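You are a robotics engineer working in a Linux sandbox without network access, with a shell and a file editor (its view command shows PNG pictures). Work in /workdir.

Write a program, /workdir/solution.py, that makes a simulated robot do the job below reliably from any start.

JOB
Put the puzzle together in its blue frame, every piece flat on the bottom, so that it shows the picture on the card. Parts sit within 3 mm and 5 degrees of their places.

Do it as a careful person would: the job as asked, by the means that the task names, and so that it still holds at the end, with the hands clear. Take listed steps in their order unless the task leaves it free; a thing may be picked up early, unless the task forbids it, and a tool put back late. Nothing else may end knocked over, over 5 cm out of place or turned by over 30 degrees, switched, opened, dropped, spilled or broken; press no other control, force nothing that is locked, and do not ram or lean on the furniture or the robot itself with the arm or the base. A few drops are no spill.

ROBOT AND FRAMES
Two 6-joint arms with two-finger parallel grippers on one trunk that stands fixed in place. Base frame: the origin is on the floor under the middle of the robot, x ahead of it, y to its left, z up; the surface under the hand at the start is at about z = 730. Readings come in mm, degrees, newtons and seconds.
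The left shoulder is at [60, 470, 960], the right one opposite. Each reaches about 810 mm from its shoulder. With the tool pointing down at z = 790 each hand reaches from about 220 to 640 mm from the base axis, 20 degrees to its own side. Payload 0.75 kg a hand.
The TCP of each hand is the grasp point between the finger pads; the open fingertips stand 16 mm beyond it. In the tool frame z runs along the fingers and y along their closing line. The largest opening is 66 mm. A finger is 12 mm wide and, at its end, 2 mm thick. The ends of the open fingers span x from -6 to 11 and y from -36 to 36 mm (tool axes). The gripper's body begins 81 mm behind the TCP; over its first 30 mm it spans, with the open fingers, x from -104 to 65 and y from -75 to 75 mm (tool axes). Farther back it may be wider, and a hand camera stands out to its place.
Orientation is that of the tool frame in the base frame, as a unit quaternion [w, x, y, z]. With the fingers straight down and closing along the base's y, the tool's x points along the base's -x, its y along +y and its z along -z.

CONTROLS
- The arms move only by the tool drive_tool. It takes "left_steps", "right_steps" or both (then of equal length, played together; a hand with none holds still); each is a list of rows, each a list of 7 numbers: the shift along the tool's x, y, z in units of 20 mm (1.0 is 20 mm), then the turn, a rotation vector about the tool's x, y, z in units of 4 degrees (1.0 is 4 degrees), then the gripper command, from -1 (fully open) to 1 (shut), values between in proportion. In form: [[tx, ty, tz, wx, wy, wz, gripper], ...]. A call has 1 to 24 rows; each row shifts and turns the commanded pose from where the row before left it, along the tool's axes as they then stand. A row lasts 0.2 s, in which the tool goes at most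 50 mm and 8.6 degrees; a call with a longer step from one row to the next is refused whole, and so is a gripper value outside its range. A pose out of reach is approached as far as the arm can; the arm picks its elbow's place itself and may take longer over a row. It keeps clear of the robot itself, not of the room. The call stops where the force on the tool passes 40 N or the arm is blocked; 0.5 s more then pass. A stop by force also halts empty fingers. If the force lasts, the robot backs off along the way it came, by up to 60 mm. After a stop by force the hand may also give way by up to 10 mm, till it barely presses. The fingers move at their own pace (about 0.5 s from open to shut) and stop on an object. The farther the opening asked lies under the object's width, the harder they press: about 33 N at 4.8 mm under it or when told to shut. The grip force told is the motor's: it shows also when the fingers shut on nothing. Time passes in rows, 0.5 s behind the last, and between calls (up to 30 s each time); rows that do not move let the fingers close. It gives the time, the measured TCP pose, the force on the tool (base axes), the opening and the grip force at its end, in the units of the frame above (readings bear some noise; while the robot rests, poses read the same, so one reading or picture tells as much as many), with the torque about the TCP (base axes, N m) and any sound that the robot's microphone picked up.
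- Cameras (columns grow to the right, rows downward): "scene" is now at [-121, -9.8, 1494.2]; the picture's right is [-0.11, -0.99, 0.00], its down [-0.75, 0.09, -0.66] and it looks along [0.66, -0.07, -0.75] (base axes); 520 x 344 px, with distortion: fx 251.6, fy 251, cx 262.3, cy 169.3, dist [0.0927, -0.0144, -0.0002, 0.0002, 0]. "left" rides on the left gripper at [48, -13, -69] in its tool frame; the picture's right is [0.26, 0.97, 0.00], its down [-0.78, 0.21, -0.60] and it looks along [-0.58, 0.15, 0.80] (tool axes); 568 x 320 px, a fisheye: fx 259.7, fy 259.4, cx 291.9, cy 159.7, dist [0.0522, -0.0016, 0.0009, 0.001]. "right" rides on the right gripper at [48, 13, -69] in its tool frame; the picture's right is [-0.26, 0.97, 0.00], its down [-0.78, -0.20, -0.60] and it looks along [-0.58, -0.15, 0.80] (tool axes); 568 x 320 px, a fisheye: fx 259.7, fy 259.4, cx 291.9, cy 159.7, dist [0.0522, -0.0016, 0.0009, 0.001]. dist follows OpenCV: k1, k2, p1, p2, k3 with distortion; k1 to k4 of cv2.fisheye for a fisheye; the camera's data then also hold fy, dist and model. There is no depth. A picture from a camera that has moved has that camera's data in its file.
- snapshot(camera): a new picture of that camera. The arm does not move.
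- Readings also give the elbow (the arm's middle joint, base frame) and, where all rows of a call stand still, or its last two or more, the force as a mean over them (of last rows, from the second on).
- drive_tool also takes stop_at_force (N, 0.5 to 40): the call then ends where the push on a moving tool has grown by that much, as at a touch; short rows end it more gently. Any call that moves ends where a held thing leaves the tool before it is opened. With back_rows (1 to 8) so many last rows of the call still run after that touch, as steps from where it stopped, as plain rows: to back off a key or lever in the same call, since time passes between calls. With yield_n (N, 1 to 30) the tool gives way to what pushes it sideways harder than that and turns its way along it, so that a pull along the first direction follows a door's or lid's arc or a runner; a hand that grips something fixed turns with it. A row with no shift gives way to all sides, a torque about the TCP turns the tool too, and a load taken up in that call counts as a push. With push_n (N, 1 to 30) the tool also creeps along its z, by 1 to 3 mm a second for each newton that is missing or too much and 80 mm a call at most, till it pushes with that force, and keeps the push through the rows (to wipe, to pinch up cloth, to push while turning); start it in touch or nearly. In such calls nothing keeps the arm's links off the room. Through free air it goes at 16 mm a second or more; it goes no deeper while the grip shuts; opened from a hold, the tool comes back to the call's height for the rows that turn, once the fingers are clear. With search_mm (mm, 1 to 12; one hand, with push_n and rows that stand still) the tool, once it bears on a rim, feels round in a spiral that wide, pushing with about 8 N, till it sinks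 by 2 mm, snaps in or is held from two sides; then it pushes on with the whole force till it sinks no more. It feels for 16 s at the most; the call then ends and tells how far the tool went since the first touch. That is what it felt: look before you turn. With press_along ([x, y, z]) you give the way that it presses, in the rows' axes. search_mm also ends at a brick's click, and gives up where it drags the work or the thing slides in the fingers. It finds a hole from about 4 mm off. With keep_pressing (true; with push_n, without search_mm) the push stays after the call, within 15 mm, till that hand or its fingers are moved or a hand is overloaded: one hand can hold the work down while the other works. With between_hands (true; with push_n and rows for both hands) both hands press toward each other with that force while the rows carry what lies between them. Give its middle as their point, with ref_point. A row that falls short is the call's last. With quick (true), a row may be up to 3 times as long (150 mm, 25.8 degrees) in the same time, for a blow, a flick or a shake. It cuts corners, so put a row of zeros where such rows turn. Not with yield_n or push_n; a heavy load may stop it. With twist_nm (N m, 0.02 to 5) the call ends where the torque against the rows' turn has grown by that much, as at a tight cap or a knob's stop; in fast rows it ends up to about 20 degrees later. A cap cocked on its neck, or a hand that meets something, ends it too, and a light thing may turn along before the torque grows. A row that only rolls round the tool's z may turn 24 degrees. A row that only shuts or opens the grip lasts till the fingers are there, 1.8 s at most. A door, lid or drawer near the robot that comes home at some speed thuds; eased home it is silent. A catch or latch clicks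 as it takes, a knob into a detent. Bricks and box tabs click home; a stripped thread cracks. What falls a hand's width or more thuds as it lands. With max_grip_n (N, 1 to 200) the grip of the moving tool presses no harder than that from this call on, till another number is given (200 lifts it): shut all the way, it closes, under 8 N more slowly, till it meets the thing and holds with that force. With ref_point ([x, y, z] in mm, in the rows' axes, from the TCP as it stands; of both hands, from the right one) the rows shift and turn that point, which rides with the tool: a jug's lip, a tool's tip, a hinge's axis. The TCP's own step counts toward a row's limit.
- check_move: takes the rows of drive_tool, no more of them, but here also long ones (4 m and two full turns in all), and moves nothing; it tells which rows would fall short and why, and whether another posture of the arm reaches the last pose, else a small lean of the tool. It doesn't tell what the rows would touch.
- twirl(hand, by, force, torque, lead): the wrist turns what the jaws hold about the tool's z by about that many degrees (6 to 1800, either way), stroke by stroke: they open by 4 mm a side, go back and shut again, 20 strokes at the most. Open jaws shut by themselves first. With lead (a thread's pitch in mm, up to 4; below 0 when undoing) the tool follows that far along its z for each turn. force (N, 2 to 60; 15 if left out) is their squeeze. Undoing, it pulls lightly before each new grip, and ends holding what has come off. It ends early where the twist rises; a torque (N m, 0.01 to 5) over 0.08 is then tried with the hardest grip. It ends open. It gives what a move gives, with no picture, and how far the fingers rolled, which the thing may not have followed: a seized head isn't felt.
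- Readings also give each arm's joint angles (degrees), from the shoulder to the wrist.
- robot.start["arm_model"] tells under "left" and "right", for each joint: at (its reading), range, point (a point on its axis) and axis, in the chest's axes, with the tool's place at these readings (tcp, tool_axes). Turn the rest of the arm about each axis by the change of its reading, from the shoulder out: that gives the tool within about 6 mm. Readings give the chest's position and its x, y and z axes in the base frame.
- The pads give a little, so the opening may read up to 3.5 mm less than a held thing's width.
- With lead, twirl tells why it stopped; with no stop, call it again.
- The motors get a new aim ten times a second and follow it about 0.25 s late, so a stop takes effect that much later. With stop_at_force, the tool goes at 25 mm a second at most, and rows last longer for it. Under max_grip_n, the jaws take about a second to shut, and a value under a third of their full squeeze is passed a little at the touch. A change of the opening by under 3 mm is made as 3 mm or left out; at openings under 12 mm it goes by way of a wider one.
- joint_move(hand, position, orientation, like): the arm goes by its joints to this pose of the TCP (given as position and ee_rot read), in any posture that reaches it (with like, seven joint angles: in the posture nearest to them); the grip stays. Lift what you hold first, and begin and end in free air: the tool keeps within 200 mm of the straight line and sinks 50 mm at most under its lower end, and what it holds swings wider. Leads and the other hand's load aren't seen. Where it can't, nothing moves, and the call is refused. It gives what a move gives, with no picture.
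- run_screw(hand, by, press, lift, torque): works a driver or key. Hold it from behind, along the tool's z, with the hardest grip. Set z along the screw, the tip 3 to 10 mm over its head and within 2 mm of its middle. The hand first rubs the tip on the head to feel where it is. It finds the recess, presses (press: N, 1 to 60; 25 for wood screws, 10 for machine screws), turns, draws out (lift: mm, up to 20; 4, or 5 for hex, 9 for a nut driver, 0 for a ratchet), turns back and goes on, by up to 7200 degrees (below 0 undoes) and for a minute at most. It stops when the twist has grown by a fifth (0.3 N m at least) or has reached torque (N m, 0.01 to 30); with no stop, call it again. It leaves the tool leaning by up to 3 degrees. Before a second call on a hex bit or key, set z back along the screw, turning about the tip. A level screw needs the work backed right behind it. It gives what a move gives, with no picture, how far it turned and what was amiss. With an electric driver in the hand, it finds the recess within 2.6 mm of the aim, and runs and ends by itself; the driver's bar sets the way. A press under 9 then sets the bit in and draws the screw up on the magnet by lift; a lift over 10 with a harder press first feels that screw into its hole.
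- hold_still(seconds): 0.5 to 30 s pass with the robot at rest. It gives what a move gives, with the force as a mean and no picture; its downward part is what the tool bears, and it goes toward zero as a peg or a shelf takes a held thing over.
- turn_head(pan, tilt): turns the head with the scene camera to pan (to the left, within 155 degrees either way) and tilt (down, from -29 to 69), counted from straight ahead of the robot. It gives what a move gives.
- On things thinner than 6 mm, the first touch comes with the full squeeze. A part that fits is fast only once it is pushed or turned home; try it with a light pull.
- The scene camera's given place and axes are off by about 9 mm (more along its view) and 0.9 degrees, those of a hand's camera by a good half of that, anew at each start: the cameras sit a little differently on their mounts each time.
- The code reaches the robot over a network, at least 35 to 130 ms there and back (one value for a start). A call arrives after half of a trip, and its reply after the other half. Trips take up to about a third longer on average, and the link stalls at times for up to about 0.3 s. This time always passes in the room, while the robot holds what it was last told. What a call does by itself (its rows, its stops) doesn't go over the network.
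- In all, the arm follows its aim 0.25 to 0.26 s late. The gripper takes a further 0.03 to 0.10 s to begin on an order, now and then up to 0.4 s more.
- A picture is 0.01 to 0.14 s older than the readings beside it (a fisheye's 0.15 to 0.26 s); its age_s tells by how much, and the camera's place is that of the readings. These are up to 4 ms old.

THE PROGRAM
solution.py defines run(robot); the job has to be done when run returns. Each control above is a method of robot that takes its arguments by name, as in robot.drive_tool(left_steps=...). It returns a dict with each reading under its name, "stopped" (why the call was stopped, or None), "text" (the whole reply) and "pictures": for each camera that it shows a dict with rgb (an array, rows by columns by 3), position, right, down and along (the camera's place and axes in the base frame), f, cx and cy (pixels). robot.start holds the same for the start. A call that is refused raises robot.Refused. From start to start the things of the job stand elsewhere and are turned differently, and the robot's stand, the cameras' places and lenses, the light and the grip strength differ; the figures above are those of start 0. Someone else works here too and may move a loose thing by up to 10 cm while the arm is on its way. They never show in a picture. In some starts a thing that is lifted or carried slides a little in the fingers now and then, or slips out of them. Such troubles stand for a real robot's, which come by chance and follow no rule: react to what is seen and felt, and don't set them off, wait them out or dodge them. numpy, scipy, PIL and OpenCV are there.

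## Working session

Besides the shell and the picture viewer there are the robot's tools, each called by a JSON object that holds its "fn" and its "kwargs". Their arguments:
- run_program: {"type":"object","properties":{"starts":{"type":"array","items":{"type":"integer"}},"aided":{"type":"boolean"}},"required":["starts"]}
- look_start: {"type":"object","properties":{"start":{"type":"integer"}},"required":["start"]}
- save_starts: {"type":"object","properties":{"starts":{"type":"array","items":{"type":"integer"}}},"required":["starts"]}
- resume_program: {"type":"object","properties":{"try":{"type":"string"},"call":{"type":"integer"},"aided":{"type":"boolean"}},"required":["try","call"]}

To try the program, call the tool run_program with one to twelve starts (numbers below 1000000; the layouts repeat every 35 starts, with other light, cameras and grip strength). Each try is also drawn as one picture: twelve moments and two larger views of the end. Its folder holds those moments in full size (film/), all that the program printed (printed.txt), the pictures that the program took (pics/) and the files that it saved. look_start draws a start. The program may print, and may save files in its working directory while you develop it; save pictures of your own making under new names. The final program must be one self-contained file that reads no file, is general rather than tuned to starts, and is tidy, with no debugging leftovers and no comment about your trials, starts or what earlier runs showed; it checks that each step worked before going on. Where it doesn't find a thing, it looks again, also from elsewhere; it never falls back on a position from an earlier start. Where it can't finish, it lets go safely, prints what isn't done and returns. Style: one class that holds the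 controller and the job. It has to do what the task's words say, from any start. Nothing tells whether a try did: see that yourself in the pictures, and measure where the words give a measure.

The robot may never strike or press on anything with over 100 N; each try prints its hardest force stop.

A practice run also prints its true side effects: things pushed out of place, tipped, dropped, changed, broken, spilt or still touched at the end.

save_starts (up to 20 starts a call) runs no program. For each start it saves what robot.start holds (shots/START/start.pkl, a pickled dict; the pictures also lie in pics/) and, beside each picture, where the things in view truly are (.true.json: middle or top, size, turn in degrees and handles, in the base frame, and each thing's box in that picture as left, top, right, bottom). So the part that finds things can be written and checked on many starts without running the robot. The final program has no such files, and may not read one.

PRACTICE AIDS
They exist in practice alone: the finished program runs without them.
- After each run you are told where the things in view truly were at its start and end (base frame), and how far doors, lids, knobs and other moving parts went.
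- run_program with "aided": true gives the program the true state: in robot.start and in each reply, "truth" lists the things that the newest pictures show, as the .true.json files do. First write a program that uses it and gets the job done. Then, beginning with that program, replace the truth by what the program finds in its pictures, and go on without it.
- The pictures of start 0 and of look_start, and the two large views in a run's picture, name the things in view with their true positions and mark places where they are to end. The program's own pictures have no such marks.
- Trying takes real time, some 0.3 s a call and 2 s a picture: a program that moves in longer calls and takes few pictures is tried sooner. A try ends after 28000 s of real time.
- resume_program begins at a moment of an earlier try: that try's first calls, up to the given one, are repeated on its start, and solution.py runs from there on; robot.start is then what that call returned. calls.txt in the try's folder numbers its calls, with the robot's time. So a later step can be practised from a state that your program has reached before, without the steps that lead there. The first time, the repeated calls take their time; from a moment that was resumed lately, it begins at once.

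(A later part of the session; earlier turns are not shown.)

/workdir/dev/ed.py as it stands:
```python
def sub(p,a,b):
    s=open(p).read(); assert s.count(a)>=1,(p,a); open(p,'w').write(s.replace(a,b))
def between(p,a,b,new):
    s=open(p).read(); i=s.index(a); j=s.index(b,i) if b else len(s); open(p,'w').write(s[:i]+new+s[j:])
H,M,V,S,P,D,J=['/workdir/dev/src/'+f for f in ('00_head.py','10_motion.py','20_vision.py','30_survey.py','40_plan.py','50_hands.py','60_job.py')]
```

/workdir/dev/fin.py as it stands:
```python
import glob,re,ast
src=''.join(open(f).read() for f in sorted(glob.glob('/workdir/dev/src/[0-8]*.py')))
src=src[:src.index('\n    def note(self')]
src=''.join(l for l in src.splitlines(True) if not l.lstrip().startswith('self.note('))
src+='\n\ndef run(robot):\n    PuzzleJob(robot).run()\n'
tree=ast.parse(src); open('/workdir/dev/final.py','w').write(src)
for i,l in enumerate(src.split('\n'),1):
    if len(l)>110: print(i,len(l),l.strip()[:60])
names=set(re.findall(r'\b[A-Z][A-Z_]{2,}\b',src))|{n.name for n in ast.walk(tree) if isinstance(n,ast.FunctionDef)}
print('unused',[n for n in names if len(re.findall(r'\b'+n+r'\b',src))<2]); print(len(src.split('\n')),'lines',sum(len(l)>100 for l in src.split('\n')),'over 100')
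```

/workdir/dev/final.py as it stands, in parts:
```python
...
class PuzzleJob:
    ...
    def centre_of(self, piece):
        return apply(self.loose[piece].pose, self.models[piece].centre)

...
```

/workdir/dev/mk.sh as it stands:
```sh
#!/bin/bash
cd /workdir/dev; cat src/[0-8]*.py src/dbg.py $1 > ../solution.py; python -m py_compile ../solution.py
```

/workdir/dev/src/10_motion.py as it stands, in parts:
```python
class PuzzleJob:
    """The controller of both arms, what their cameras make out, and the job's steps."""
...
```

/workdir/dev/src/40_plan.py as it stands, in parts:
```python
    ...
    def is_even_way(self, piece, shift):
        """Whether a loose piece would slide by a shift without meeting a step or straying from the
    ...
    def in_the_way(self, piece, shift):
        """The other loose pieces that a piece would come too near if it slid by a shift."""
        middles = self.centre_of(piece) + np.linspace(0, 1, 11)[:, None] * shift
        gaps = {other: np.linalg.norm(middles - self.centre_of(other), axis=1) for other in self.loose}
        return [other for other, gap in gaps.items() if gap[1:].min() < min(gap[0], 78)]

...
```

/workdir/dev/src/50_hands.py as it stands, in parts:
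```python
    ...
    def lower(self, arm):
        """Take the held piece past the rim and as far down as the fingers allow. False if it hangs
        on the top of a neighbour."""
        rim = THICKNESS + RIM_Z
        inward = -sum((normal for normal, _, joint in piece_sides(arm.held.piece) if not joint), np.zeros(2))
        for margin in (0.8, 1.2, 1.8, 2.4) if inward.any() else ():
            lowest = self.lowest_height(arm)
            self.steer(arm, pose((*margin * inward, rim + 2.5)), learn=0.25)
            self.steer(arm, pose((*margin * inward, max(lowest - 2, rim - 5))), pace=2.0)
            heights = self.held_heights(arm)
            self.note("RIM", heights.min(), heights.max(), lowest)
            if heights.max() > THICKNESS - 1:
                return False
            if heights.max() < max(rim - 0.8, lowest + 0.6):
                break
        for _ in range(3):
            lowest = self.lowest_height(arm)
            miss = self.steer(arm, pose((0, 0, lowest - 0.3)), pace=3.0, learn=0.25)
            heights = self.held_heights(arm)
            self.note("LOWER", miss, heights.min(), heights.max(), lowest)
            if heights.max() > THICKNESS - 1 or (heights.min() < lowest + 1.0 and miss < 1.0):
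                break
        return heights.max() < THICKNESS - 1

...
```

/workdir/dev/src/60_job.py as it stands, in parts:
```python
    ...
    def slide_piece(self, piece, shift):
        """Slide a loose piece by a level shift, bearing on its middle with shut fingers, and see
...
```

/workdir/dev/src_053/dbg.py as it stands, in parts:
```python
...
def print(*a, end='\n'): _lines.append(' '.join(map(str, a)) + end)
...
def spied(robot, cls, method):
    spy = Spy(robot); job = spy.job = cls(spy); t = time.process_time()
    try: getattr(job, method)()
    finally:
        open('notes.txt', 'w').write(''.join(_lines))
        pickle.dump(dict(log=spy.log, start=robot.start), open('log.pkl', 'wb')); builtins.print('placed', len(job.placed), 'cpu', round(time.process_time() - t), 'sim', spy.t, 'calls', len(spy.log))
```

{"fn": "resume_program", "kwargs": {"try": "054_start163024", "call": 361}}

```text
start 163024: the program ran to its end; ended at 450 s after 10 calls; force stops 0; side effects: none; picture: runs/060_start163024/film.png
truly, at the start (base frame, mm): puzzle piece middle [316.0, 266.0, 747.0], turned 99.0 degrees; puzzle piece middle [328.0, 101.0, 747.0], turned 29.0 degrees; puzzle piece middle [418.0, -311.0, 747.0], turned -174.0 degrees; puzzle piece middle [447.0, 241.0, 747.0], turned 110.0 degrees; puzzle piece middle [599.0, -481.0, 743.0], turned -85.0 degrees; puzzle piece middle [341.0, -464.0, 744.0], turned 141.0 degrees; puzzle piece middle [528.0, 348.0, 738.0], turned 114.0 degrees; puzzle piece middle [595.0, -385.0, 747.0], turned -70.0 degrees; puzzle piece middle [370.0, 367.0, 738.0], turned -98.0 degrees; puzzle piece middle [624.0, 165.0, 743.0], turned -46.0 degrees; puzzle piece middle [583.0, -148.0, 747.0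], turned 130.0 degrees; puzzle piece middle [313.0, -252.0, 747.0], turned 31.0 degrees; puzzle frame middle [430.0, -75.0, 745.0], turned -90.0 degrees; cream project board middle [430.0, -75.0, 737.0], turned -90.0 degrees
truly, at the end (base frame, mm): puzzle piece middle [316.0, 266.0, 747.0], turned 99.0 degrees; puzzle piece middle [428.0, 3.0, 752.0], turned -90.0 degrees; puzzle piece middle [478.0, -4.0, 752.0], turned -90.0 degrees; puzzle piece middle [447.0, 241.0, 747.0], turned 110.0 degrees; puzzle piece middle [427.0, -48.0, 752.0], turned -90.0 degrees; puzzle piece middle [472.0, -48.0, 752.0], turned -90.0 degrees; puzzle piece middle [528.0, 348.0, 738.0], turned 114.0 degrees; puzzle piece middle [427.0, -100.0, 752.0], turned -88.0 degrees; puzzle piece middle [478.0, -99.0, 752.0], turned -90.0 degrees; puzzle piece middle [624.0, 165.0, 743.0], turned -46.0 degrees; puzzle piece middle [428.0, -143.0, 752.0], turned -90.0 degrees; puzzle piece middle [473.0, -148.0, 752.0], turned -88.0 degrees; puzzle frame middle [429.0, -75.0, 745.0], turned -90.0 degrees; cream project board middle [430.0, -75.0, 737.0], turned -90.0 degrees; harbour picture card middle [772.0, -107.0, 841.0], turned -110.0 degrees
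442.7 held [-0.    0.01  0.06  0.02  0.08 -0.02] 0.91
442.7   at [ 0.86 -0.33  6.19 -0.02  0.08  0.08] goal [0.   0.   6.07 0.  ]
442.7 H 6.14 5.12
445.2 RELEASE True
445.2 SEAT 7 [ 0.54 -0.38  0.34  0.99 -0.51  0.29] 0.98 1.01
445.2 True
450.3 DOUBTED []
450.3 True

placed 8 cpu 3 sim 450.3 calls 10
```

{"fn": "resume_program", "kwargs": {"try": "034_start104031", "call": 92}}

```text
start 104031: the program ran to its end; ended at 177 s after 45 calls; force stops 0; side effects: none; picture: runs/061_start104031/film.png
truly, at the start (base frame, mm): puzzle piece middle [279.0, 179.0, 747.0], turned -20.0 degrees; puzzle piece middle [278.0, 47.0, 747.0], turned 110.0 degrees; puzzle piece middle [387.0, -369.0, 747.0], turned 7.0 degrees; puzzle piece middle [516.0, 23.0, 747.0], turned -14.0 degrees; puzzle piece middle [471.0, -541.0, 747.0], turned 144.0 degrees; puzzle piece middle [349.0, -580.0, 742.0], turned -14.0 degrees; puzzle piece middle [414.0, 278.0, 738.0], turned -97.0 degrees; puzzle piece middle [309.0, -486.0, 747.0], turned -180.0 degrees; puzzle piece middle [495.0, 157.0, 747.0], turned -44.0 degrees; puzzle piece middle [380.0, 13.0, 747.0], turned 179.0 degrees; puzzle piece middle [460.0, -390.0, 747.0], turned 88.0 degrees; puzzle piece middle [282.0, -371.0, 747.0], turned 79.0 degrees; puzzle frame middle [380.0, -175.0, 745.0], turned -90.0 degrees; cream project board middle [380.0, -175.0, 737.0], turned -90.0 degrees
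truly, at the end (base frame, mm): puzzle piece middle [279.0, 179.0, 747.0], turned -20.0 degrees; puzzle piece middle [278.0, 47.0, 747.0], turned 110.0 degrees; puzzle piece middle [430.0, -106.0, 752.0], turned -93.0 degrees; puzzle piece middle [516.0, 23.0, 747.0], turned -14.0 degrees; puzzle piece middle [471.0, -541.0, 747.0], turned 144.0 degrees; puzzle piece middle [420.0, -150.0, 752.0], turned -94.0 degrees; puzzle piece middle [414.0, 278.0, 738.0], turned -97.0 degrees; puzzle piece middle [309.0, -486.0, 747.0], turned -180.0 degrees; puzzle piece middle [495.0, 157.0, 747.0], turned -44.0 degrees; puzzle piece middle [380.0, 13.0, 747.0], turned 179.0 degrees; puzzle piece middle [460.0, -390.0, 747.0], turned 88.0 degrees; puzzle piece middle [282.0, -371.0, 747.0], turned 79.0 degrees; puzzle frame middle [381.0, -174.0, 745.0], turned -90.0 degrees; cream project board middle [380.0, -175.0, 737.0], turned -90.0 degrees; harbour picture card middle [674.0, -289.0, 841.0], turned -84.0 degrees
126.2 held [ 0.01  0.01 -0.02  0.05  0.03  0.02] 0.89
126.2   at [-0.31  0.33  5.13 -0.25  0.32  0.11] goal [0.   0.   7.83 0.  ]
126.2 H 4.88 6.82
128.9 cling 1 -24 0.94 [-0.83  4.71  1.27]
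128.9 WEDGED 1.0
137.1 RELEASE False
137.1 SEAT 9 [-1.95  4.03  6.75 10.8   3.42 -0.09] 0.85 12.84
137.1 PRESS 9
137.1 STROKE (array([-26.  ,  92.31,   2.5 ]), array([-26. ,  75. ,   2.5]))
148.1 SEAT unseen 9 0.31
148.1 RECOVER 9 [ 448.02 -143.58  766.01]
150.1 False
154.1 DOUBTED [8]
155.6 SEAT 8 [-0.8   2.13  7.96  8.18  9.61 -6.77] 0.91 15.16
155.6 PRESS 8
155.6 STROKE (array([-76.5 ,  92.16,   2.5 ]), array([-76.5,  75. ,   2.5]))
166.4 SEAT 8 [-0.32 -0.21  5.21 -0.07  7.47 -3.53] 0.8 8.34
166.4 PRESS 8
166.4 STROKE (array([-114.24,   50.5 ,    2.5 ]), array([-100. ,   50.5,    2.5]))
176.5 SEAT 8 [ 0.08 -1.53  1.09  0.09  0.13 -3.55] 0.85 1.18
176.5 False

placed 1 cpu 3 sim 176.5 calls 45
```

{"fn": "resume_program", "kwargs": {"try": "047_start137026", "call": 81}}

```text
start 137026: the program ran to its end; ended at 120 s after 8 calls; force stops 0; side effects: none; picture: runs/062_start137026/film.png
truly, at the start (base frame, mm): puzzle piece middle [476.0, -12.0, 747.0], turned -20.0 degrees; puzzle piece middle [225.0, 70.0, 747.0], turned 104.0 degrees; puzzle piece middle [481.0, -268.0, 747.0], turned -6.0 degrees; puzzle piece middle [482.0, 94.0, 747.0], turned 102.0 degrees; puzzle piece middle [476.0, -466.0, 747.0], turned -97.0 degrees; puzzle piece middle [217.0, -477.0, 747.0], turned 84.0 degrees; puzzle piece middle [245.0, 208.0, 747.0], turned -35.0 degrees; puzzle piece middle [293.0, -577.0, 738.0], turned -74.0 degrees; puzzle piece middle [343.0, 162.0, 747.0], turned -123.0 degrees; puzzle piece middle [330.0, 63.0, 747.0], turned 179.0 degrees; puzzle piece middle [476.0, -168.0, 747.0], turned 24.0 degrees; puzzle piece middle [363.0, -329.0, 747.0], turned 63.0 degrees; puzzle frame middle [330.0, -125.0, 745.0],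 turned -90.0 degrees; cream project board middle [330.0, -125.0, 737.0], turned -90.0 degrees
truly, at the end (base frame, mm): puzzle piece middle [476.0, -12.0, 747.0], turned -20.0 degrees; puzzle piece middle [225.0, 70.0, 747.0], turned 104.0 degrees; puzzle piece middle [379.0, -55.0, 752.0], turned -91.0 degrees; puzzle piece middle [483.0, 95.0, 747.0], turned 102.0 degrees; puzzle piece middle [476.0, -466.0, 747.0], turned -97.0 degrees; puzzle piece middle [372.0, -99.0, 752.0], turned -89.0 degrees; puzzle piece middle [245.0, 208.0, 747.0], turned -35.0 degrees; puzzle piece middle [293.0, -577.0, 738.0], turned -74.0 degrees; puzzle piece middle [343.0, 162.0, 747.0], turned -123.0 degrees; puzzle piece middle [330.0, 63.0, 747.0], turned 179.0 degrees; puzzle piece middle [476.0, -168.0, 747.0], turned 24.0 degrees; puzzle piece middle [363.0, -329.0, 747.0], turned 63.0 degrees; puzzle frame middle [330.0, -124.0, 745.0], turned -90.0 degrees; cream project board middle [330.0, -125.0, 737.0], turned -90.0 degrees; harbour picture card middle [660.0, -17.0, 841.0], turned -110.0 degrees
114.8 held [-0.01  0.01 -0.02 -0.02  0.   -0.01] 0.83
114.8   at [-0.01  0.09  5.37  0.14 -0.21  0.23] goal [0.   0.   6.66 0.  ]
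114.8 H 5.21 5.64
117.6 cling -1 -36 0.41 [-4.19 -5.88 -0.9 ]
117.6 RELEASE True
117.6 SEAT 9 [ 0.69 -1.91 -0.04 -0.93 -0.21  0.3 ] 0.94 0.55
117.6 True
120.3 DOUBTED []
120.3 True

placed 2 cpu 1 sim 120.3 calls 8
```

```bash
cd /workdir/dev; cat > w8.py <<'EOF'
import glob,re,sys,numpy as np
np.set_printoptions(precision=2,suppress=True)
O=[];n=0
for f in sorted(glob.glob('../runs/0*/notes.txt')):
    if f.split('/')[2][:3] not in sys.argv[1:]: continue
    last=None;n+=1
    for l in open(f):
        w=l.replace('[',' ').replace(']',' ').split()
        if len(w)<2: continue
        if w[1]=='==': last=None;k=0
        if w[1]=='at': at=list(map(float,w[2:8]))
        if w[1]=='LOWER': last=list(map(float,w[2:6]));k+=1
        if w[1]=='SEAT' and last and w[2]!='unseen':
            s=list(map(float,w[3:11])); O.append((int(w[2]),last[1]-last[3],last[3],last[1],np.hypot(s[0]-at[0],s[1]-at[1]),np.hypot(s[0],s[1]),abs(s[5]),s[7],k)); last=None
O=np.array(O); print(n,'runs',len(O),'proud',(O[:,7]>1.7).sum(),'steps',O[:,8].mean()); print(O[O[:,7]>1.7]); O=O[O[:,2]>0]
for a,b in ((-9,-.5),(-.5,-.2),(-.2,.1),(.1,.4),(.4,.8),(.8,9)):
    o=O[(O[:,1]>=a)&(O[:,1]<b)]
    if len(o): print(a,b,len(o),'moved',np.percentile(o[:,4],[50,90]),'off',np.percentile(o[:,5],[50,90]),'yaw',np.percentile(o[:,6],[50,90]))
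EOF
python w8.py 046 029 028 027 026 025 023 022 021
```

```text
57 runs 619 proud 17 steps 1.6995153473344102
[[ 6.   -0.32  5.61  5.29  1.27  1.6   0.25  7.3   3.  ]
 [ 3.   -0.73  7.85  7.12  0.34  0.34  0.44  4.48  1.  ]
 [ 0.   -0.21  6.34  6.13  0.47  0.27  0.79  5.66  1.  ]
 [11.    0.32  5.8   6.12  0.59  0.67  0.01  5.42  1.  ]
 [ 0.    0.91  5.83  6.74  0.8   1.16  0.03  3.81  2.  ]
 [ 3.    0.17  7.45  7.62  1.33  0.52  0.75  5.85  2.  ]
 [ 2.    0.99  6.72  7.71  0.33  0.94  0.29  4.63  3.  ]
 [ 9.    0.11  6.04  6.15  1.11  0.72  0.16  4.68  1.  ]
 [ 0.    0.65  5.21  5.86  0.21  1.01  0.2   3.1   3.  ]
 [ 6.    0.91  5.98  6.89  0.76  1.04  0.9   4.03  1.  ]
 [ 0.    0.94  4.97  5.91  0.57  0.51  0.37  3.08  2.  ]
 [ 9.   -0.45  5.62  5.17  1.63  2.39  1.63 14.63  1.  ]
 [ 9.    1.14  5.85  6.99  1.77  0.24  1.52  4.92  3.  ]
 [ 9.    0.72  5.5   6.22  1.03  0.66  1.05  4.81  1.  ]
 [11.    0.95  5.2   6.15  0.85  0.76  0.25  3.96  1.  ]
 [ 2.   -0.16  7.7   7.54  0.61  0.92  0.7   5.05  1.  ]
 [ 3.   -0.35  7.92  7.57  0.71  0.73  0.11  3.36  3.  ]]
-9 -0.5 78 moved [0.26 0.63] off [0.86 1.21] yaw [0.21 0.54]
-0.5 -0.2 130 moved [0.28 0.73] off [0.85 1.37] yaw [0.17 0.63]
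-0.2 0.1 131 moved [0.3  0.73] off [0.88 1.22] yaw [0.23 0.65]
0.1 0.4 70 moved [0.37 0.72] off [0.72 1.25] yaw [0.16 0.77]
0.4 0.8 33 moved [0.37 1.02] off [0.76 1.2 ] yaw [0.22 0.63]
0.8 9 13 moved [0.35 0.85] off [0.91 1.15] yaw [0.33 0.96]
```

```bash
cd /workdir/dev; cat > /tmp/e.py <<'EOF'
from ed import *
sub(D,'(heights.min() < lowest + 1.0 and miss < 1.0)','(-0.7 < heights.min() - lowest < 1.0 and miss < 1.0)')
EOF
python < /tmp/e.py
cat > e7.py <<'EOF'
def run(robot):
    robot.start['pictures']={h:robot.snapshot(camera=h)['pictures'][h] for h in ('left','right')}
    def assemble(self):
        self.failures+= [(9,'right',0)]
        for shift in ((60,0,0),(-60,0,0)):
            builtins.print('before',self.centre_of(9), self.in_the_way(9,np.array(shift,float)), self.is_even_way(9,np.array(shift,float)))
            self.in_the_way=lambda *a:[]
            self.slide_piece(9,np.array(shift,float)*0.6)
            builtins.print('after',self.centre_of(9))
    def go(self):
        self.run()
        for e in self.robot.log:
            if e['name']=='drive_tool' and abs(e['rep']['right_ft_force'][2])>9: builtins.print(e['t'],e['rep']['right_position'],e['rep']['right_ft_force'])
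    PuzzleJob.assemble=assemble; PuzzleJob.go=go; spied(robot,PuzzleJob,'go')
EOF
./mk.sh e7.py
```

```text
(no output)
```

{"fn": "resume_program", "kwargs": {"try": "054_start153002", "call": 82}}

```text
start 153002: the program ran to its end; ended at 254 s after 87 calls; force stops 0; side effects: none; picture: runs/063_start153002/film.png
truly, at the start (base frame, mm): puzzle piece middle [232.0, 236.0, 747.0], turned 6.0 degrees; puzzle piece middle [225.0, 120.0, 747.0], turned 104.0 degrees; puzzle piece middle [357.0, -268.0, 747.0], turned 81.0 degrees; puzzle piece middle [406.0, 127.0, 747.0], turned -74.0 degrees; puzzle piece middle [512.0, -434.0, 744.0], turned 73.0 degrees; puzzle piece middle [308.0, -471.0, 743.0], turned -136.0 degrees; puzzle piece middle [480.0, 115.0, 747.0], turned -91.0 degrees; puzzle piece middle [330.0, -385.0, 747.0], turned 98.0 degrees; puzzle piece middle [521.0, 198.0, 744.0], turned -175.0 degrees; puzzle piece middle [303.0, 338.0, 738.0], turned -47.0 degrees; puzzle piece middle [467.0, -303.0, 747.0], turned -60.0 degrees; puzzle piece middle [261.0, -303.0, 747.0], turned -135.0 degrees; puzzle frame middle [330.0, -75.0, 745.0], turned -90.0 degrees; cream project board middle [330.0, -75.0, 737.0], turned -90.0 degrees; harbour picture card middle [631.0, -29.0, 841.0], turned -89.0 degrees
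truly, at the end (base frame, mm): puzzle piece middle [232.0, 236.0, 747.0], turned 6.0 degrees; puzzle piece middle [225.0, 120.0, 747.0], turned 104.0 degrees; puzzle piece middle [380.0, -6.0, 752.0], turned -90.0 degrees; puzzle piece middle [406.0, 127.0, 747.0], turned -74.0 degrees; puzzle piece middle [512.0, -434.0, 744.0], turned 73.0 degrees; puzzle piece middle [230.0, -495.0, 738.0], turned -170.0 degrees; puzzle piece middle [480.0, 115.0, 747.0], turned -91.0 degrees; puzzle piece middle [330.0, -385.0, 747.0], turned 98.0 degrees; puzzle piece middle [521.0, 198.0, 744.0], turned -175.0 degrees; puzzle piece middle [303.0, 338.0, 738.0], turned -47.0 degrees; puzzle piece middle [467.0, -303.0, 747.0], turned -60.0 degrees; puzzle piece middle [261.0, -303.0, 747.0], turned -135.0 degrees
before [ 246.44 -495.5   750.34] [] True
after [ 272.05 -500.02  747.68]
before [ 272.05 -500.02  747.68] [] True
after [ 242.57 -501.08  748.07]
210.4 [239.5, -499.3, 764.5] [-4.6, 1.9, 23.6]
211.4 [239.7, -499.3, 764.4] [-8.5, -0.3, 25.8]
212.4 [240.0, -499.3, 764.4] [-10.8, 0.8, 26.7]
213.3 [242.3, -499.1, 764.8] [-10.5, -1.3, 25.6]
214.3 [246.3, -499.3, 764.7] [-11.6, 0.6, 26.4]
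215.2 [249.1, -499.5, 764.6] [-12.3, 0.1, 27.9]
216.2 [253.7, -499.7, 764.5] [-11.7, 0.8, 25.7]
217.2 [257.1, -499.8, 764.7] [-10.1, -0.4, 20.0]
218.1 [262.0, -499.9, 764.9] [-9.3, -0.2, 18.7]
219.1 [265.1, -500.0, 764.9] [-9.6, 0.1, 17.6]
220.1 [267.3, -500.1, 764.8] [-10.3, 0.4, 18.0]
221.0 [270.0, -500.3, 764.7] [-11.5, -0.4, 24.2]
234.6 [266.5, -499.9, 763.2] [-0.3, -1.4, 16.8]
235.6 [266.3, -499.9, 763.1] [5.7, -0.7, 17.4]
236.5 [266.1, -499.8, 763.0] [6.4, 2.0, 15.2]
237.5 [263.8, -500.0, 763.2] [7.9, 0.5, 13.5]
238.4 [259.8, -500.4, 763.2] [8.2, 0.5, 14.4]
239.4 [256.9, -500.4, 763.3] [8.5, 0.7, 14.6]
240.3 [254.8, -500.6, 763.3] [9.2, -0.6, 14.6]
241.6 [251.2, -500.6, 763.2] [7.5, 1.6, 14.0]
242.8 [248.4, -500.7, 763.3] [8.1, 0.1, 13.2]
244.0 [244.2, -500.6, 763.2] [7.7, 0.9, 14.7]
244.9 [244.0, -500.7, 763.0] [9.6, 0.7, 21.2]
246.1 [237.1, -500.1, 763.2] [8.3, -0.4, 17.3]
placed 0 cpu 22 sim 253.7 calls 85
```

```bash
cd /workdir/dev; python fin.py; cp final.py ../solution.py; cp final.py final_064.py; cp -r src src_064; python -m py_compile ../solution.py; diff final_053.py final.py; python -c "
S=[]
for i in range(36):
    b=164000+1000*i; l=(i*12)%35; S.append(b+(l-b)%35)
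for k in range(3): print(S[12*k:12*k+12],[s%35 for s in S[12*k:12*k+12]])"
```

```text
unused ['BORDER_CONSTANT', 'INTER_LINEAR', '__init__']
1909 lines 107 over 100
22a23
> PUSH_PER_ROW = 16.0  # newtons that one row of a descent may add if the hand meets something
49c50
< MOST_MOVES = 90
---
> MOST_MOVES, MOST_SLIDES = 90, 6  # in all, and of one piece
490a492,495
>     def give(self, arm):
>         """Roughly how many mm the hand yields upward per newton; a folded arm is far stiffer."""
>         return (np.linalg.norm((self.tool(arm)[:3, 3] - SHOULDERS[arm.hand])[:2]) / 520) ** 2
> 
502c507,508
<         count = int(max(np.linalg.norm(change[:3]) / pace, np.linalg.norm(change[3:]) / 4)) + 1
---
>         count = 1 + int(max(np.linalg.norm(change[:3]) / pace, np.linalg.norm(change[3:]) / 4,
>                             -change[2] / self.give(arm) / PUSH_PER_ROW))
508c514
<         """Bear down with a point of the hand by about `press` newtons and slide it along a track of
---
>         """Bear down with a point of the hand, aiming `press` mm lower, and slide it along a track of
1290c1296
<         if not awkward or self.slides.count(piece) > 5 or self.is_in_frame(centre):
---
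>         if not awkward or self.slides.count(piece) >= MOST_SLIDES or self.is_in_frame(centre):
1538c1544
<             if heights.max() > THICKNESS - 1 or (heights.min() < lowest + 1.0 and miss < 1.0):
---
>             if heights.max() > THICKNESS - 1 or (-0.7 < heights.min() - lowest < 1.0 and miss < 1.0):
1600,1601d1605
<         if self.fit_piece(view, held.piece, self.loose[held.piece].pose, coarse=False).support > 0.7:
<             return 0
1820,1821c1824,1825
<         where it got to; or, if another is in the way, lay that one elsewhere.
<         False if the pieces in the frame may have been disturbed."""
---
>         where it got to; or, if another is in the way, lay that one elsewhere. A slide that was
>         stopped isn't tried again. False if the pieces in the frame may have been disturbed."""
1835a1840
>             pressed = raised(start, -min(1 + 5 * self.give(arm), 6))
1837c1842,1843
<                 if not self.step(arm, pose(part * shift) @ raised(start, -6), learn=0):
---
>                 if not self.step(arm, pose(part * shift) @ pressed, learn=0):
>                     self.slides += [piece] * MOST_SLIDES
[164010, 165002, 166029, 167021, 168013, 169005, 170032, 171024, 172016, 173008, 174000, 175027] [0, 12, 24, 1, 13, 25, 2, 14, 26, 3, 15, 27]
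[176019, 177011, 178003, 179030, 180022, 181014, 182006, 183033, 184025, 185017, 186009, 187001] [4, 16, 28, 5, 17, 29, 6, 18, 30, 7, 19, 31]
[188028, 189020, 190012, 191004, 192031, 193023, 194015, 195007, 196034, 197026, 198018, 199010] [8, 20, 32, 9, 21, 33, 10, 22, 34, 11, 23, 0]
```

{"fn": "run_program", "kwargs": {"starts": [164010,165002,166029,167021,168013,169005,170032,171024,172016,173008,174000,175027]}}

```text
start 164010: the program ran to its end; ended at 686 s after 581 calls; force stops 0; side effects: none; picture: runs/064_start164010/film.png
truly, at the start (base frame, mm): puzzle piece middle [315.0, 137.0, 747.0], turned -67.0 degrees; puzzle piece middle [325.0, -30.0, 747.0], turned 104.0 degrees; puzzle piece middle [458.0, -497.0, 747.0], turned -57.0 degrees; puzzle piece middle [556.0, -19.0, 747.0], turned 111.0 degrees; puzzle piece middle [569.0, -600.0, 746.0], turned -85.0 degrees; puzzle piece middle [327.0, -506.0, 747.0], turned -90.0 degrees; puzzle piece middle [629.0, 133.0, 743.0], turned -177.0 degrees; puzzle piece middle [414.0, -635.0, 738.0], turned -105.0 degrees; puzzle piece middle [499.0, 127.0, 747.0], turned 86.0 degrees; puzzle piece middle [416.0, 51.0, 747.0], turned -14.0 degrees; puzzle piece middle [605.0, -378.0, 746.0], turned -10.0 degrees; puzzle piece middle [340.0, -427.0, 747.0], turned -103.0 degrees; puzzle frame middle [430.0, -225.0, 745.0], turned -90.0 degrees; cream project board middle [430.0, -225.0, 737.0], turned -90.0 degrees
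truly, at the end (base frame, mm): puzzle piece middle [381.0, -154.0, 752.0], turned -90.0 degrees; puzzle piece middle [431.0, -147.0, 752.0], turned -90.0 degrees; puzzle piece middle [482.0, -154.0, 752.0], turned -90.0 degrees; puzzle piece middle [388.0, -197.0, 752.0], turned -90.0 degrees; puzzle piece middle [431.0, -197.0, 752.0], turned -90.0 degrees; puzzle piece middle [475.0, -198.0, 752.0], turned -90.0 degrees; puzzle piece middle [380.0, -248.0, 752.0], turned -91.0 degrees; puzzle piece middle [431.0, -249.0, 752.0], turned -90.0 degrees; puzzle piece middle [482.0, -249.0, 752.0], turned -90.0 degrees; puzzle piece middle [387.0, -298.0, 752.0], turned -90.0 degrees; puzzle piece middle [431.0, -291.0, 752.0], turned -90.0 degrees; puzzle piece middle [475.0, -298.0, 752.0], turned -91.0 degrees; puzzle frame middle [431.0, -224.0, 745.0], turned -90.0 degrees; cream project board middle [430.0, -225.0, 737.0], turned -90.0 degrees
The puzzle is complete.

start 165002: the program ran to its end; ended at 846 s after 626 calls; force stops 0; side effects: none; picture: runs/064_start165002/film.png
truly, at the start (base frame, mm): puzzle piece middle [331.0, 212.0, 747.0], turned -24.0 degrees; puzzle piece middle [574.0, 5.0, 747.0], turned 18.0 degrees; puzzle piece middle [437.0, -269.0, 747.0], turned 7.0 degrees; puzzle piece middle [463.0, 113.0, 747.0], turned 20.0 degrees; puzzle piece middle [580.0, -510.0, 738.0], turned -170.0 degrees; puzzle piece middle [325.0, -392.0, 747.0], turned 1.0 degrees; puzzle piece middle [439.0, 325.0, 743.0], turned 102.0 degrees; puzzle piece middle [436.0, -419.0, 747.0], turned 124.0 degrees; puzzle piece middle [622.0, 268.0, 744.0], turned 1.0 degrees; puzzle piece middle [513.0, 221.0, 747.0], turned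 47.0 degrees; puzzle piece middle [552.0, -277.0, 747.0], turned -45.0 degrees; puzzle piece middle [345.0, -300.0, 747.0], turned -163.0 degrees; puzzle frame middle [430.0, -75.0, 745.0], turned -90.0 degrees; cream project board middle [430.0, -75.0, 737.0], turned -90.0 degrees
truly, at the end (base frame, mm): puzzle piece middle [380.0, -4.0, 752.0], turned -90.0 degrees; puzzle piece middle [431.0, 3.0, 752.0], turned -90.0 degrees; puzzle piece middle [482.0, -4.0, 752.0], turned -90.0 degrees; puzzle piece middle [387.0, -47.0, 752.0], turned -89.0 degrees; puzzle piece middle [431.0, -47.0, 752.0], turned -90.0 degrees; puzzle piece middle [475.0, -47.0, 752.0], turned -90.0 degrees; puzzle piece middle [380.0, -98.0, 752.0], turned -90.0 degrees; puzzle piece middle [431.0, -98.0, 752.0], turned -90.0 degrees; puzzle piece middle [656.0, 218.0, 738.0], turned -20.0 degrees; puzzle piece middle [386.0, -148.0, 752.0], turned -91.0 degrees; puzzle piece middle [431.0, -141.0, 752.0], turned -90.0 degrees; puzzle piece middle [475.0, -148.0, 752.0], turned -90.0 degrees; box of coloured card middle [295.0, -880.0, 769.0], turned 180.0 degrees
Not done: pieces [10] are not in their places.

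start 166029: the program ran to its end; ended at 628 s after 518 calls; force stops 0; side effects: none; picture: runs/064_start166029/film.png
truly, at the start (base frame, mm): puzzle piece middle [282.0, 86.0, 747.0], turned 6.0 degrees; puzzle piece middle [275.0, -30.0, 747.0], turned 104.0 degrees; puzzle piece middle [390.0, -407.0, 747.0], turned -59.0 degrees; puzzle piece middle [551.0, 0.0, 747.0], turned -73.0 degrees; puzzle piece middle [517.0, -559.0, 747.0], turned -171.0 degrees; puzzle piece middle [355.0, -630.0, 738.0], turned 1.0 degrees; puzzle piece middle [501.0, 122.0, 747.0], turned 118.0 degrees; puzzle piece middle [279.0, -570.0, 747.0], turned 168.0 degrees; puzzle piece middle [327.0, 187.0, 738.0], turned -167.0 degrees; puzzle piece middle [397.0, -64.0, 747.0], turned 90.0 degrees; puzzle piece middle [542.0, -451.0, 747.0], turned -175.0 degrees; puzzle piece middle [535.0, -358.0, 747.0], turned 79.0 degrees; puzzle frame middle [380.0, -225.0, 745.0], turned -90.0 degrees; cream project board middle [380.0, -225.0, 737.0], turned -90.0 degrees; harbour picture card middle [726.0, -257.0, 841.0], turned -66.0 degrees
truly, at the end (base frame, mm): puzzle piece middle [329.0, -155.0, 752.0], turned -90.0 degrees; puzzle piece middle [380.0, -148.0, 752.0], turned -90.0 degrees; puzzle piece middle [431.0, -155.0, 752.0], turned -90.0 degrees; puzzle piece middle [336.0, -198.0, 752.0], turned -90.0 degrees; puzzle piece middle [380.0, -199.0, 752.0], turned -90.0 degrees; puzzle piece middle [424.0, -199.0, 752.0], turned -90.0 degrees; puzzle piece middle [329.0, -249.0, 752.0], turned -90.0 degrees; puzzle piece middle [380.0, -250.0, 752.0], turned -90.0 degrees; puzzle piece middle [431.0, -250.0, 752.0], turned -90.0 degrees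; puzzle piece middle [336.0, -299.0, 752.0], turned -90.0 degrees; puzzle piece middle [380.0, -293.0, 752.0], turned -90.0 degrees; puzzle piece middle [424.0, -300.0, 752.0], turned -90.0 degrees; puzzle frame middle [380.0, -225.0, 745.0], turned -90.0 degrees; cream project board middle [380.0, -225.0, 737.0], turned -90.0 degrees
The puzzle is complete.

start 167021: the program ran to its end; ended at 751 s after 646 calls; force stops 0; side effects: none; picture: runs/064_start167021/film.png
truly, at the start (base frame, mm): puzzle piece middle [476.0, -12.0, 747.0], turned -20.0 degrees; puzzle piece middle [225.0, 70.0, 747.0], turned 104.0 degrees; puzzle piece middle [481.0, -268.0, 747.0], turned -6.0 degrees; puzzle piece middle [482.0, 94.0, 747.0], turned 102.0 degrees; puzzle piece middle [476.0, -466.0, 747.0], turned -97.0 degrees; puzzle piece middle [217.0, -477.0, 747.0], turned 84.0 degrees; puzzle piece middle [245.0, 208.0, 747.0], turned -35.0 degrees; puzzle piece middle [293.0, -577.0, 738.0], turned -74.0 degrees; puzzle piece middle [343.0, 162.0, 747.0], turned -123.0 degrees; puzzle piece middle [330.0, 63.0, 747.0], turned 179.0 degrees; puzzle piece middle [476.0, -168.0, 747.0], turned 24.0 degrees; puzzle piece middle [363.0, -329.0, 747.0], turned 63.0 degrees; puzzle frame middle [330.0, -125.0, 745.0], turned -90.0 degrees; cream project board middle [330.0, -125.0, 737.0], turned -90.0 degrees; harbour picture card middle [660.0, -17.0, 841.0], turned -110.0 degrees
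truly, at the end (base frame, mm): puzzle piece middle [280.0, -54.0, 752.0], turned -90.0 degrees; puzzle piece middle [330.0, -47.0, 752.0], turned -90.0 degrees; puzzle piece middle [381.0, -53.0, 752.0], turned -90.0 degrees; puzzle piece middle [286.0, -97.0, 752.0], turned -90.0 degrees; puzzle piece middle [330.0, -97.0, 752.0], turned -90.0 degrees; puzzle piece middle [374.0, -97.0, 752.0], turned -90.0 degrees; puzzle piece middle [280.0, -148.0, 752.0], turned -89.0 degrees; puzzle piece middle [331.0, -148.0, 752.0], turned -90.0 degrees; puzzle piece middle [381.0, -148.0, 752.0], turned -90.0 degrees; puzzle piece middle [287.0, -198.0, 752.0], turned -91.0 degrees; puzzle piece middle [331.0, -191.0, 752.0], turned -89.0 degrees; puzzle piece middle [375.0, -198.0, 752.0], turned -90.0 degrees
The puzzle is complete.

start 168013: the program ran to its end; ended at 634 s after 564 calls; force stops 0; side effects: none; picture: runs/064_start168013/film.png
truly, at the start (base frame, mm): puzzle piece middle [267.0, 271.0, 747.0], turned -125.0 degrees; puzzle piece middle [532.0, 15.0, 747.0], turned -57.0 degrees; puzzle piece middle [378.0, -282.0, 747.0], turned 121.0 degrees; puzzle piece middle [538.0, 137.0, 747.0], turned 12.0 degrees; puzzle piece middle [560.0, -377.0, 745.0], turned -19.0 degrees; puzzle piece middle [279.0, -455.0, 745.0], turned 149.0 degrees; puzzle piece middle [385.0, 207.0, 747.0], turned -109.0 degrees; puzzle piece middle [384.0, -459.0, 745.0], turned -4.0 degrees; puzzle piece middle [373.0, 356.0, 738.0], turned -7.0 degrees; puzzle piece middle [342.0, 116.0, 747.0], turned 96.0 degrees; puzzle piece middle [519.0, -261.0, 747.0], turned 8.0 degrees; puzzle piece middle [300.0, -286.0, 747.0], turned 8.0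 degrees; box of coloured card middle [245.0, -880.0, 769.0], turned 180.0 degrees
truly, at the end (base frame, mm): puzzle piece middle [331.0, -4.0, 752.0], turned -90.0 degrees; puzzle piece middle [381.0, 2.0, 752.0], turned -90.0 degrees; puzzle piece middle [432.0, -5.0, 752.0], turned -90.0 degrees; puzzle piece middle [337.0, -48.0, 752.0], turned -90.0 degrees; puzzle piece middle [381.0, -48.0, 752.0], turned -90.0 degrees; puzzle piece middle [425.0, -48.0, 752.0], turned -90.0 degrees; puzzle piece middle [331.0, -99.0, 752.0], turned -90.0 degrees; puzzle piece middle [381.0, -99.0, 752.0], turned -90.0 degrees; puzzle piece middle [432.0, -99.0, 752.0], turned -90.0 degrees; puzzle piece middle [338.0, -149.0, 752.0], turned -90.0 degrees; puzzle piece middle [381.0, -142.0, 752.0], turned -90.0 degrees; puzzle piece middle [425.0, -149.0, 752.0], turned -91.0 degrees
The puzzle is complete.

start 169005: the program ran to its end; ended at 655 s after 564 calls; force stops 0; side effects: none; picture: runs/064_start169005/film.png
truly, at the start (base frame, mm): puzzle piece middle [282.0, 86.0, 747.0], turned 6.0 degrees; puzzle piece middle [275.0, -30.0, 747.0], turned 104.0 degrees; puzzle piece middle [533.0, -313.0, 747.0], turned -2.0 degrees; puzzle piece middle [404.0, 109.0, 747.0], turned 173.0 degrees; puzzle piece middle [501.0, -599.0, 746.0], turned 164.0 degrees; puzzle piece middle [273.0, -509.0, 747.0], turned 155.0 degrees; puzzle piece middle [393.0, 0.0, 747.0], turned 79.0 degrees; puzzle piece middle [350.0, -616.0, 744.0], turned -10.0 degrees; puzzle piece middle [481.0, 73.0, 747.0], turned -81.0 degrees; puzzle piece middle [558.0, 69.0, 745.0], turned -179.0 degrees; puzzle piece middle [534.0, -181.0, 747.0], turned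 180.0 degrees; puzzle piece middle [489.0, -410.0, 747.0], turned 167.0 degrees; puzzle frame middle [380.0, -225.0, 745.0], turned -90.0 degrees; cream project board middle [380.0, -225.0, 737.0], turned -90.0 degrees
truly, at the end (base frame, mm): puzzle piece middle [330.0, -154.0, 752.0], turned -89.0 degrees; puzzle piece middle [381.0, -148.0, 752.0], turned -90.0 degrees; puzzle piece middle [432.0, -155.0, 752.0], turned -90.0 degrees; puzzle piece middle [337.0, -198.0, 752.0], turned -90.0 degrees; puzzle piece middle [381.0, -198.0, 752.0], turned -90.0 degrees; puzzle piece middle [425.0, -198.0, 752.0], turned -90.0 degrees; puzzle piece middle [330.0, -249.0, 752.0], turned -90.0 degrees; puzzle piece middle [381.0, -249.0, 752.0], turned -91.0 degrees; puzzle piece middle [432.0, -249.0, 752.0], turned -90.0 degrees; puzzle piece middle [337.0, -298.0, 752.0], turned -91.0 degrees; puzzle piece middle [381.0, -292.0, 752.0], turned -90.0 degrees; puzzle piece middle [425.0, -299.0, 752.0], turned -90.0 degrees; puzzle frame middle [381.0, -225.0, 745.0], turned -90.0 degrees; cream project board middle [380.0, -225.0, 737.0], turned -90.0 degrees
The puzzle is complete.

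start 170032: the program ran to its end; ended at 780 s after 638 calls; force stops 0; side effects: none; picture: runs/064_start170032/film.png
truly, at the start (base frame, mm): puzzle piece middle [273.0, 158.0, 747.0], turned -80.0 degrees; puzzle piece middle [270.0, 46.0, 747.0], turned -176.0 degrees; puzzle piece middle [387.0, -369.0, 747.0], turned 7.0 degrees; puzzle piece middle [518.0, -4.0, 747.0], turned 56.0 degrees; puzzle piece middle [485.0, -453.0, 747.0], turned -96.0 degrees; puzzle piece middle [368.0, -481.0, 747.0], turned 56.0 degrees; puzzle piece middle [364.0, 103.0, 747.0], turned 61.0 degrees; puzzle piece middle [337.0, -579.0, 738.0], turned 89.0 degrees; puzzle piece middle [346.0, 282.0, 738.0], turned -119.0 degrees; puzzle piece middle [566.0, 148.0, 744.0], turned 46.0 degrees; puzzle piece middle [541.0, -312.0, 747.0], turned 173.0 degrees; puzzle piece middle [289.0, -338.0, 747.0], turned 0.0 degrees; puzzle frame middle [380.0, -175.0, 745.0], turned -90.0 degrees; cream project board middle [380.0, -175.0, 737.0], turned -90.0 degrees
truly, at the end (base frame, mm): puzzle piece middle [330.0, -104.0, 752.0], turned -90.0 degrees; puzzle piece middle [380.0, -97.0, 752.0], turned -90.0 degrees; puzzle piece middle [431.0, -104.0, 752.0], turned -89.0 degrees; puzzle piece middle [337.0, -148.0, 752.0], turned -90.0 degrees; puzzle piece middle [381.0, -148.0, 752.0], turned -89.0 degrees; puzzle piece middle [425.0, -148.0, 752.0], turned -90.0 degrees; puzzle piece middle [330.0, -199.0, 752.0], turned -90.0 degrees; puzzle piece middle [381.0, -199.0, 752.0], turned -90.0 degrees; puzzle piece middle [432.0, -198.0, 752.0], turned -90.0 degrees; puzzle piece middle [338.0, -248.0, 752.0], turned -89.0 degrees; puzzle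 piece middle [381.0, -241.0, 752.0], turned -90.0 degrees; puzzle piece middle [426.0, -248.0, 752.0], turned -90.0 degrees
The puzzle is complete.

start 171024: the program ran to its end; ended at 737 s after 570 calls; force stops 0; side effects: none; picture: runs/064_start171024/film.png
truly, at the start (base frame, mm): puzzle piece middle [283.0, 156.0, 747.0], turned 29.0 degrees; puzzle piece middle [275.0, 70.0, 747.0], turned 104.0 degrees; puzzle piece middle [405.0, -291.0, 747.0], turned -97.0 degrees; puzzle piece middle [409.0, 172.0, 747.0], turned 75.0 degrees; puzzle piece middle [507.0, -501.0, 746.0], turned 28.0 degrees; puzzle piece middle [275.0, -442.0, 747.0], turned 1.0 degrees; puzzle piece middle [464.0, 284.0, 738.0], turned -54.0 degrees; puzzle piece middle [357.0, -468.0, 747.0], turned -16.0 degrees; puzzle piece middle [537.0, 47.0, 747.0], turned -63.0 degrees; puzzle piece middle [285.0, 262.0, 744.0], turned -79.0 degrees; puzzle piece middle [511.0, -297.0, 747.0], turned 153.0 degrees; puzzle piece middle [535.0, -163.0, 747.0], turned 53.0 degrees; puzzle frame middle [380.0, -125.0, 745.0], turned -90.0 degrees; cream project board middle [380.0, -125.0, 737.0], turned -90.0 degrees; harbour picture card middle [713.0, -45.0, 841.0], turned -74.0 degrees
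truly, at the end (base frame, mm): puzzle piece middle [329.0, -54.0, 752.0], turned -90.0 degrees; puzzle piece middle [380.0, -47.0, 752.0], turned -90.0 degrees; puzzle piece middle [431.0, -54.0, 752.0], turned -89.0 degrees; puzzle piece middle [336.0, -98.0, 752.0], turned -90.0 degrees; puzzle piece middle [380.0, -98.0, 752.0], turned -89.0 degrees; puzzle piece middle [424.0, -98.0, 752.0], turned -90.0 degrees; puzzle piece middle [330.0, -149.0, 752.0], turned -90.0 degrees; puzzle piece middle [381.0, -149.0, 752.0], turned -90.0 degrees; puzzle piece middle [431.0, -149.0, 752.0], turned -90.0 degrees; puzzle piece middle [337.0, -198.0, 752.0], turned -89.0 degrees; puzzle piece middle [380.0, -191.0, 752.0], turned -90.0 degrees; puzzle piece middle [425.0, -199.0, 752.0], turned -91.0 degrees
The puzzle is complete.

start 172016: the program ran to its end; ended at 684 s after 611 calls; force stops 0; side effects: none; picture: runs/064_start172016/film.png
truly, at the start (base frame, mm): puzzle piece middle [282.0, 36.0, 747.0], turned 6.0 degrees; puzzle piece middle [275.0, -80.0, 747.0], turned 104.0 degrees; puzzle piece middle [477.0, -495.0, 747.0], turned -70.0 degrees; puzzle piece middle [544.0, -117.0, 747.0], turned 125.0 degrees; puzzle piece middle [530.0, -637.0, 747.0], turned -110.0 degrees; puzzle piece middle [275.0, -592.0, 747.0], turned 1.0 degrees; puzzle piece middle [346.0, 175.0, 738.0], turned 16.0 degrees; puzzle piece middle [392.0, -639.0, 747.0], turned -173.0 degrees; puzzle piece middle [485.0, 83.0, 747.0], turned -5.0 degrees; puzzle piece middle [380.0, -59.0, 747.0], turned -29.0 degrees; puzzle piece middle [562.0, -495.0, 744.0], turned 110.0 degrees; puzzle piece middle [315.0, -495.0, 747.0], turned 121.0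 degrees; puzzle frame middle [380.0, -275.0, 745.0], turned -90.0 degrees; cream project board middle [380.0, -275.0, 737.0], turned -90.0 degrees; harbour picture card middle [705.0, -258.0, 841.0], turned -84.0 degrees
truly, at the end (base frame, mm): puzzle piece middle [330.0, -204.0, 752.0], turned -90.0 degrees; puzzle piece middle [381.0, -198.0, 752.0], turned -90.0 degrees; puzzle piece middle [432.0, -204.0, 752.0], turned -90.0 degrees; puzzle piece middle [337.0, -248.0, 752.0], turned -90.0 degrees; puzzle piece middle [381.0, -248.0, 752.0], turned -90.0 degrees; puzzle piece middle [425.0, -248.0, 752.0], turned -90.0 degrees; puzzle piece middle [331.0, -299.0, 752.0], turned -90.0 degrees; puzzle piece middle [382.0, -299.0, 752.0], turned -90.0 degrees; puzzle piece middle [432.0, -299.0, 752.0], turned -90.0 degrees; puzzle piece middle [338.0, -348.0, 752.0], turned -90.0 degrees; puzzle piece middle [381.0, -342.0, 752.0], turned -90.0 degrees; puzzle piece middle [425.0, -349.0, 752.0], turned -90.0 degrees; puzzle frame middle [381.0, -274.0, 745.0], turned -90.0 degrees; cream project board middle [380.0, -275.0, 737.0], turned -90.0 degrees
The puzzle is complete.

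start 173008: the program ran to its end; ended at 732 s after 613 calls; force stops 0; side effects: none; picture: runs/064_start173008/film.png
truly, at the start (base frame, mm): puzzle piece middle [304.0, 100.0, 747.0], turned -83.0 degrees; puzzle piece middle [592.0, -198.0, 747.0], turned -51.0 degrees; puzzle piece middle [455.0, -400.0, 747.0], turned 122.0 degrees; puzzle piece middle [419.0, 180.0, 738.0], turned 142.0 degrees; puzzle piece middle [448.0, -677.0, 738.0], turned -147.0 degrees; puzzle piece middle [337.0, -586.0, 747.0], turned 95.0 degrees; puzzle piece middle [618.0, 187.0, 738.0], turned 36.0 degrees; puzzle piece middle [587.0, -538.0, 747.0], turned 11.0 degrees; puzzle piece middle [527.0, -26.0, 747.0], turned 18.0 degrees; puzzle piece middle [396.0, -25.0, 747.0], turned -70.0 degrees; puzzle piece middle [535.0, -414.0, 747.0], turned -94.0 degrees; puzzle piece middle [352.0, -399.0, 747.0], turned -20.0 degrees; puzzle frame middle [430.0, -225.0, 745.0], turned -90.0 degrees; cream project board middle [430.0, -225.0, 737.0], turned -90.0 degrees
truly, at the end (base frame, mm): puzzle piece middle [380.0, -154.0, 752.0], turned -90.0 degrees; puzzle piece middle [431.0, -147.0, 752.0], turned -90.0 degrees; puzzle piece middle [482.0, -154.0, 752.0], turned -90.0 degrees; puzzle piece middle [387.0, -198.0, 752.0], turned -89.0 degrees; puzzle piece middle [431.0, -197.0, 752.0], turned -90.0 degrees; puzzle piece middle [475.0, -198.0, 752.0], turned -90.0 degrees; puzzle piece middle [381.0, -248.0, 752.0], turned -90.0 degrees; puzzle piece middle [431.0, -248.0, 752.0], turned -90.0 degrees; puzzle piece middle [482.0, -248.0, 752.0], turned -90.0 degrees; puzzle piece middle [388.0, -298.0, 752.0], turned -90.0 degrees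; puzzle piece middle [431.0, -291.0, 752.0], turned -90.0 degrees; puzzle piece middle [475.0, -298.0, 752.0], turned -90.0 degrees; puzzle frame middle [431.0, -225.0, 745.0], turned -90.0 degrees; cream project board middle [430.0, -225.0, 737.0], turned -90.0 degrees
The puzzle is complete.

start 174000: the program ran to its end; ended at 706 s after 562 calls; force stops 0; side effects: none; picture: runs/064_start174000/film.png
truly, at the start (base frame, mm): puzzle piece middle [332.0, 86.0, 747.0], turned 6.0 degrees; puzzle piece middle [325.0, -30.0, 747.0], turned 104.0 degrees; puzzle piece middle [466.0, -421.0, 747.0], turned 37.0 degrees; puzzle piece middle [568.0, -19.0, 747.0], turned -105.0 degrees; puzzle piece middle [579.0, -591.0, 747.0], turned 154.0 degrees; puzzle piece middle [318.0, -611.0, 744.0], turned 147.0 degrees; puzzle piece middle [458.0, 206.0, 738.0], turned 34.0 degrees; puzzle piece middle [452.0, -685.0, 738.0], turned 113.0 degrees; puzzle piece middle [531.0, 106.0, 747.0], turned -101.0 degrees; puzzle piece middle [453.0, -46.0, 747.0], turned 27.0 degrees; puzzle piece middle [559.0, -477.0, 747.0], turned -127.0 degrees; puzzle piece middle [361.0, -451.0, 747.0], turned -29.0 degrees; puzzle frame middle [430.0, -225.0, 745.0], turned -90.0 degrees; cream project board middle [430.0, -225.0, 737.0], turned -90.0 degrees; harbour picture card middle [770.0, -204.0, 841.0], turned -101.0 degrees
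truly, at the end (base frame, mm): puzzle piece middle [380.0, -154.0, 752.0], turned -90.0 degrees; puzzle piece middle [431.0, -148.0, 752.0], turned -90.0 degrees; puzzle piece middle [482.0, -155.0, 752.0], turned -90.0 degrees; puzzle piece middle [387.0, -198.0, 752.0], turned -90.0 degrees; puzzle piece middle [431.0, -198.0, 752.0], turned -90.0 degrees; puzzle piece middle [475.0, -198.0, 752.0], turned -90.0 degrees; puzzle piece middle [380.0, -249.0, 752.0], turned -90.0 degrees; puzzle piece middle [431.0, -249.0, 752.0], turned -90.0 degrees; puzzle piece middle [482.0, -249.0, 752.0], turned -90.0 degrees; puzzle piece middle [387.0, -299.0, 752.0], turned -90.0 degrees; puzzle piece middle [431.0, -292.0, 752.0], turned -91.0 degrees; puzzle piece middle [475.0, -299.0, 752.0], turned -91.0 degrees; puzzle frame middle [431.0, -225.0, 745.0], turned -90.0 degrees; cream project board middle [430.0, -225.0, 737.0], turned -90.0 degrees
The puzzle is complete.

start 175027: the program ran to its end; ended at 774 s after 589 calls; force stops 0; side effects: none; picture: runs/064_start175027/film.png
truly, at the start (base frame, mm): puzzle piece middle [366.0, 200.0, 747.0], turned 170.0 degrees; puzzle piece middle [375.0, 120.0, 747.0], turned 104.0 degrees; puzzle piece middle [630.0, -127.0, 747.0], turned -119.0 degrees; puzzle piece middle [634.0, 99.0, 747.0], turned -136.0 degrees; puzzle piece middle [520.0, -360.0, 747.0], turned 35.0 degrees; puzzle piece middle [409.0, -474.0, 743.0], turned -52.0 degrees; puzzle piece middle [477.0, 216.0, 747.0], turned 147.0 degrees; puzzle piece middle [671.0, -432.0, 744.0], turned -109.0 degrees; puzzle piece middle [595.0, 300.0, 746.0], turned 128.0 degrees; puzzle piece middle [480.0, 113.0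, 747.0], turned 179.0 degrees; puzzle piece middle [642.0, -219.0, 747.0], turned -3.0 degrees; puzzle piece middle [382.0, -271.0, 747.0], turned 79.0 degrees; puzzle frame middle [480.0, -75.0, 745.0], turned -90.0 degrees; cream project board middle [480.0, -75.0, 737.0], turned -90.0 degrees
truly, at the end (base frame, mm): puzzle piece middle [431.0, -3.0, 752.0], turned -90.0 degrees; puzzle piece middle [481.0, 4.0, 752.0], turned -90.0 degrees; puzzle piece middle [532.0, -3.0, 752.0], turned -90.0 degrees; puzzle piece middle [438.0, -47.0, 752.0], turned -90.0 degrees; puzzle piece middle [482.0, -47.0, 752.0], turned -90.0 degrees; puzzle piece middle [526.0, -47.0, 752.0], turned -90.0 degrees; puzzle piece middle [431.0, -97.0, 752.0], turned -90.0 degrees; puzzle piece middle [482.0, -98.0, 752.0], turned -90.0 degrees; puzzle piece middle [533.0, -98.0, 752.0], turned -90.0 degrees; puzzle piece middle [438.0, -147.0, 752.0], turned -90.0 degrees; puzzle piece middle [482.0, -141.0, 752.0], turned -90.0 degrees; puzzle piece middle [526.0, -148.0, 752.0], turned -91.0 degrees; box of coloured card middle [345.0, -880.0, 769.0], turned -180.0 degrees
The puzzle is complete.
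```

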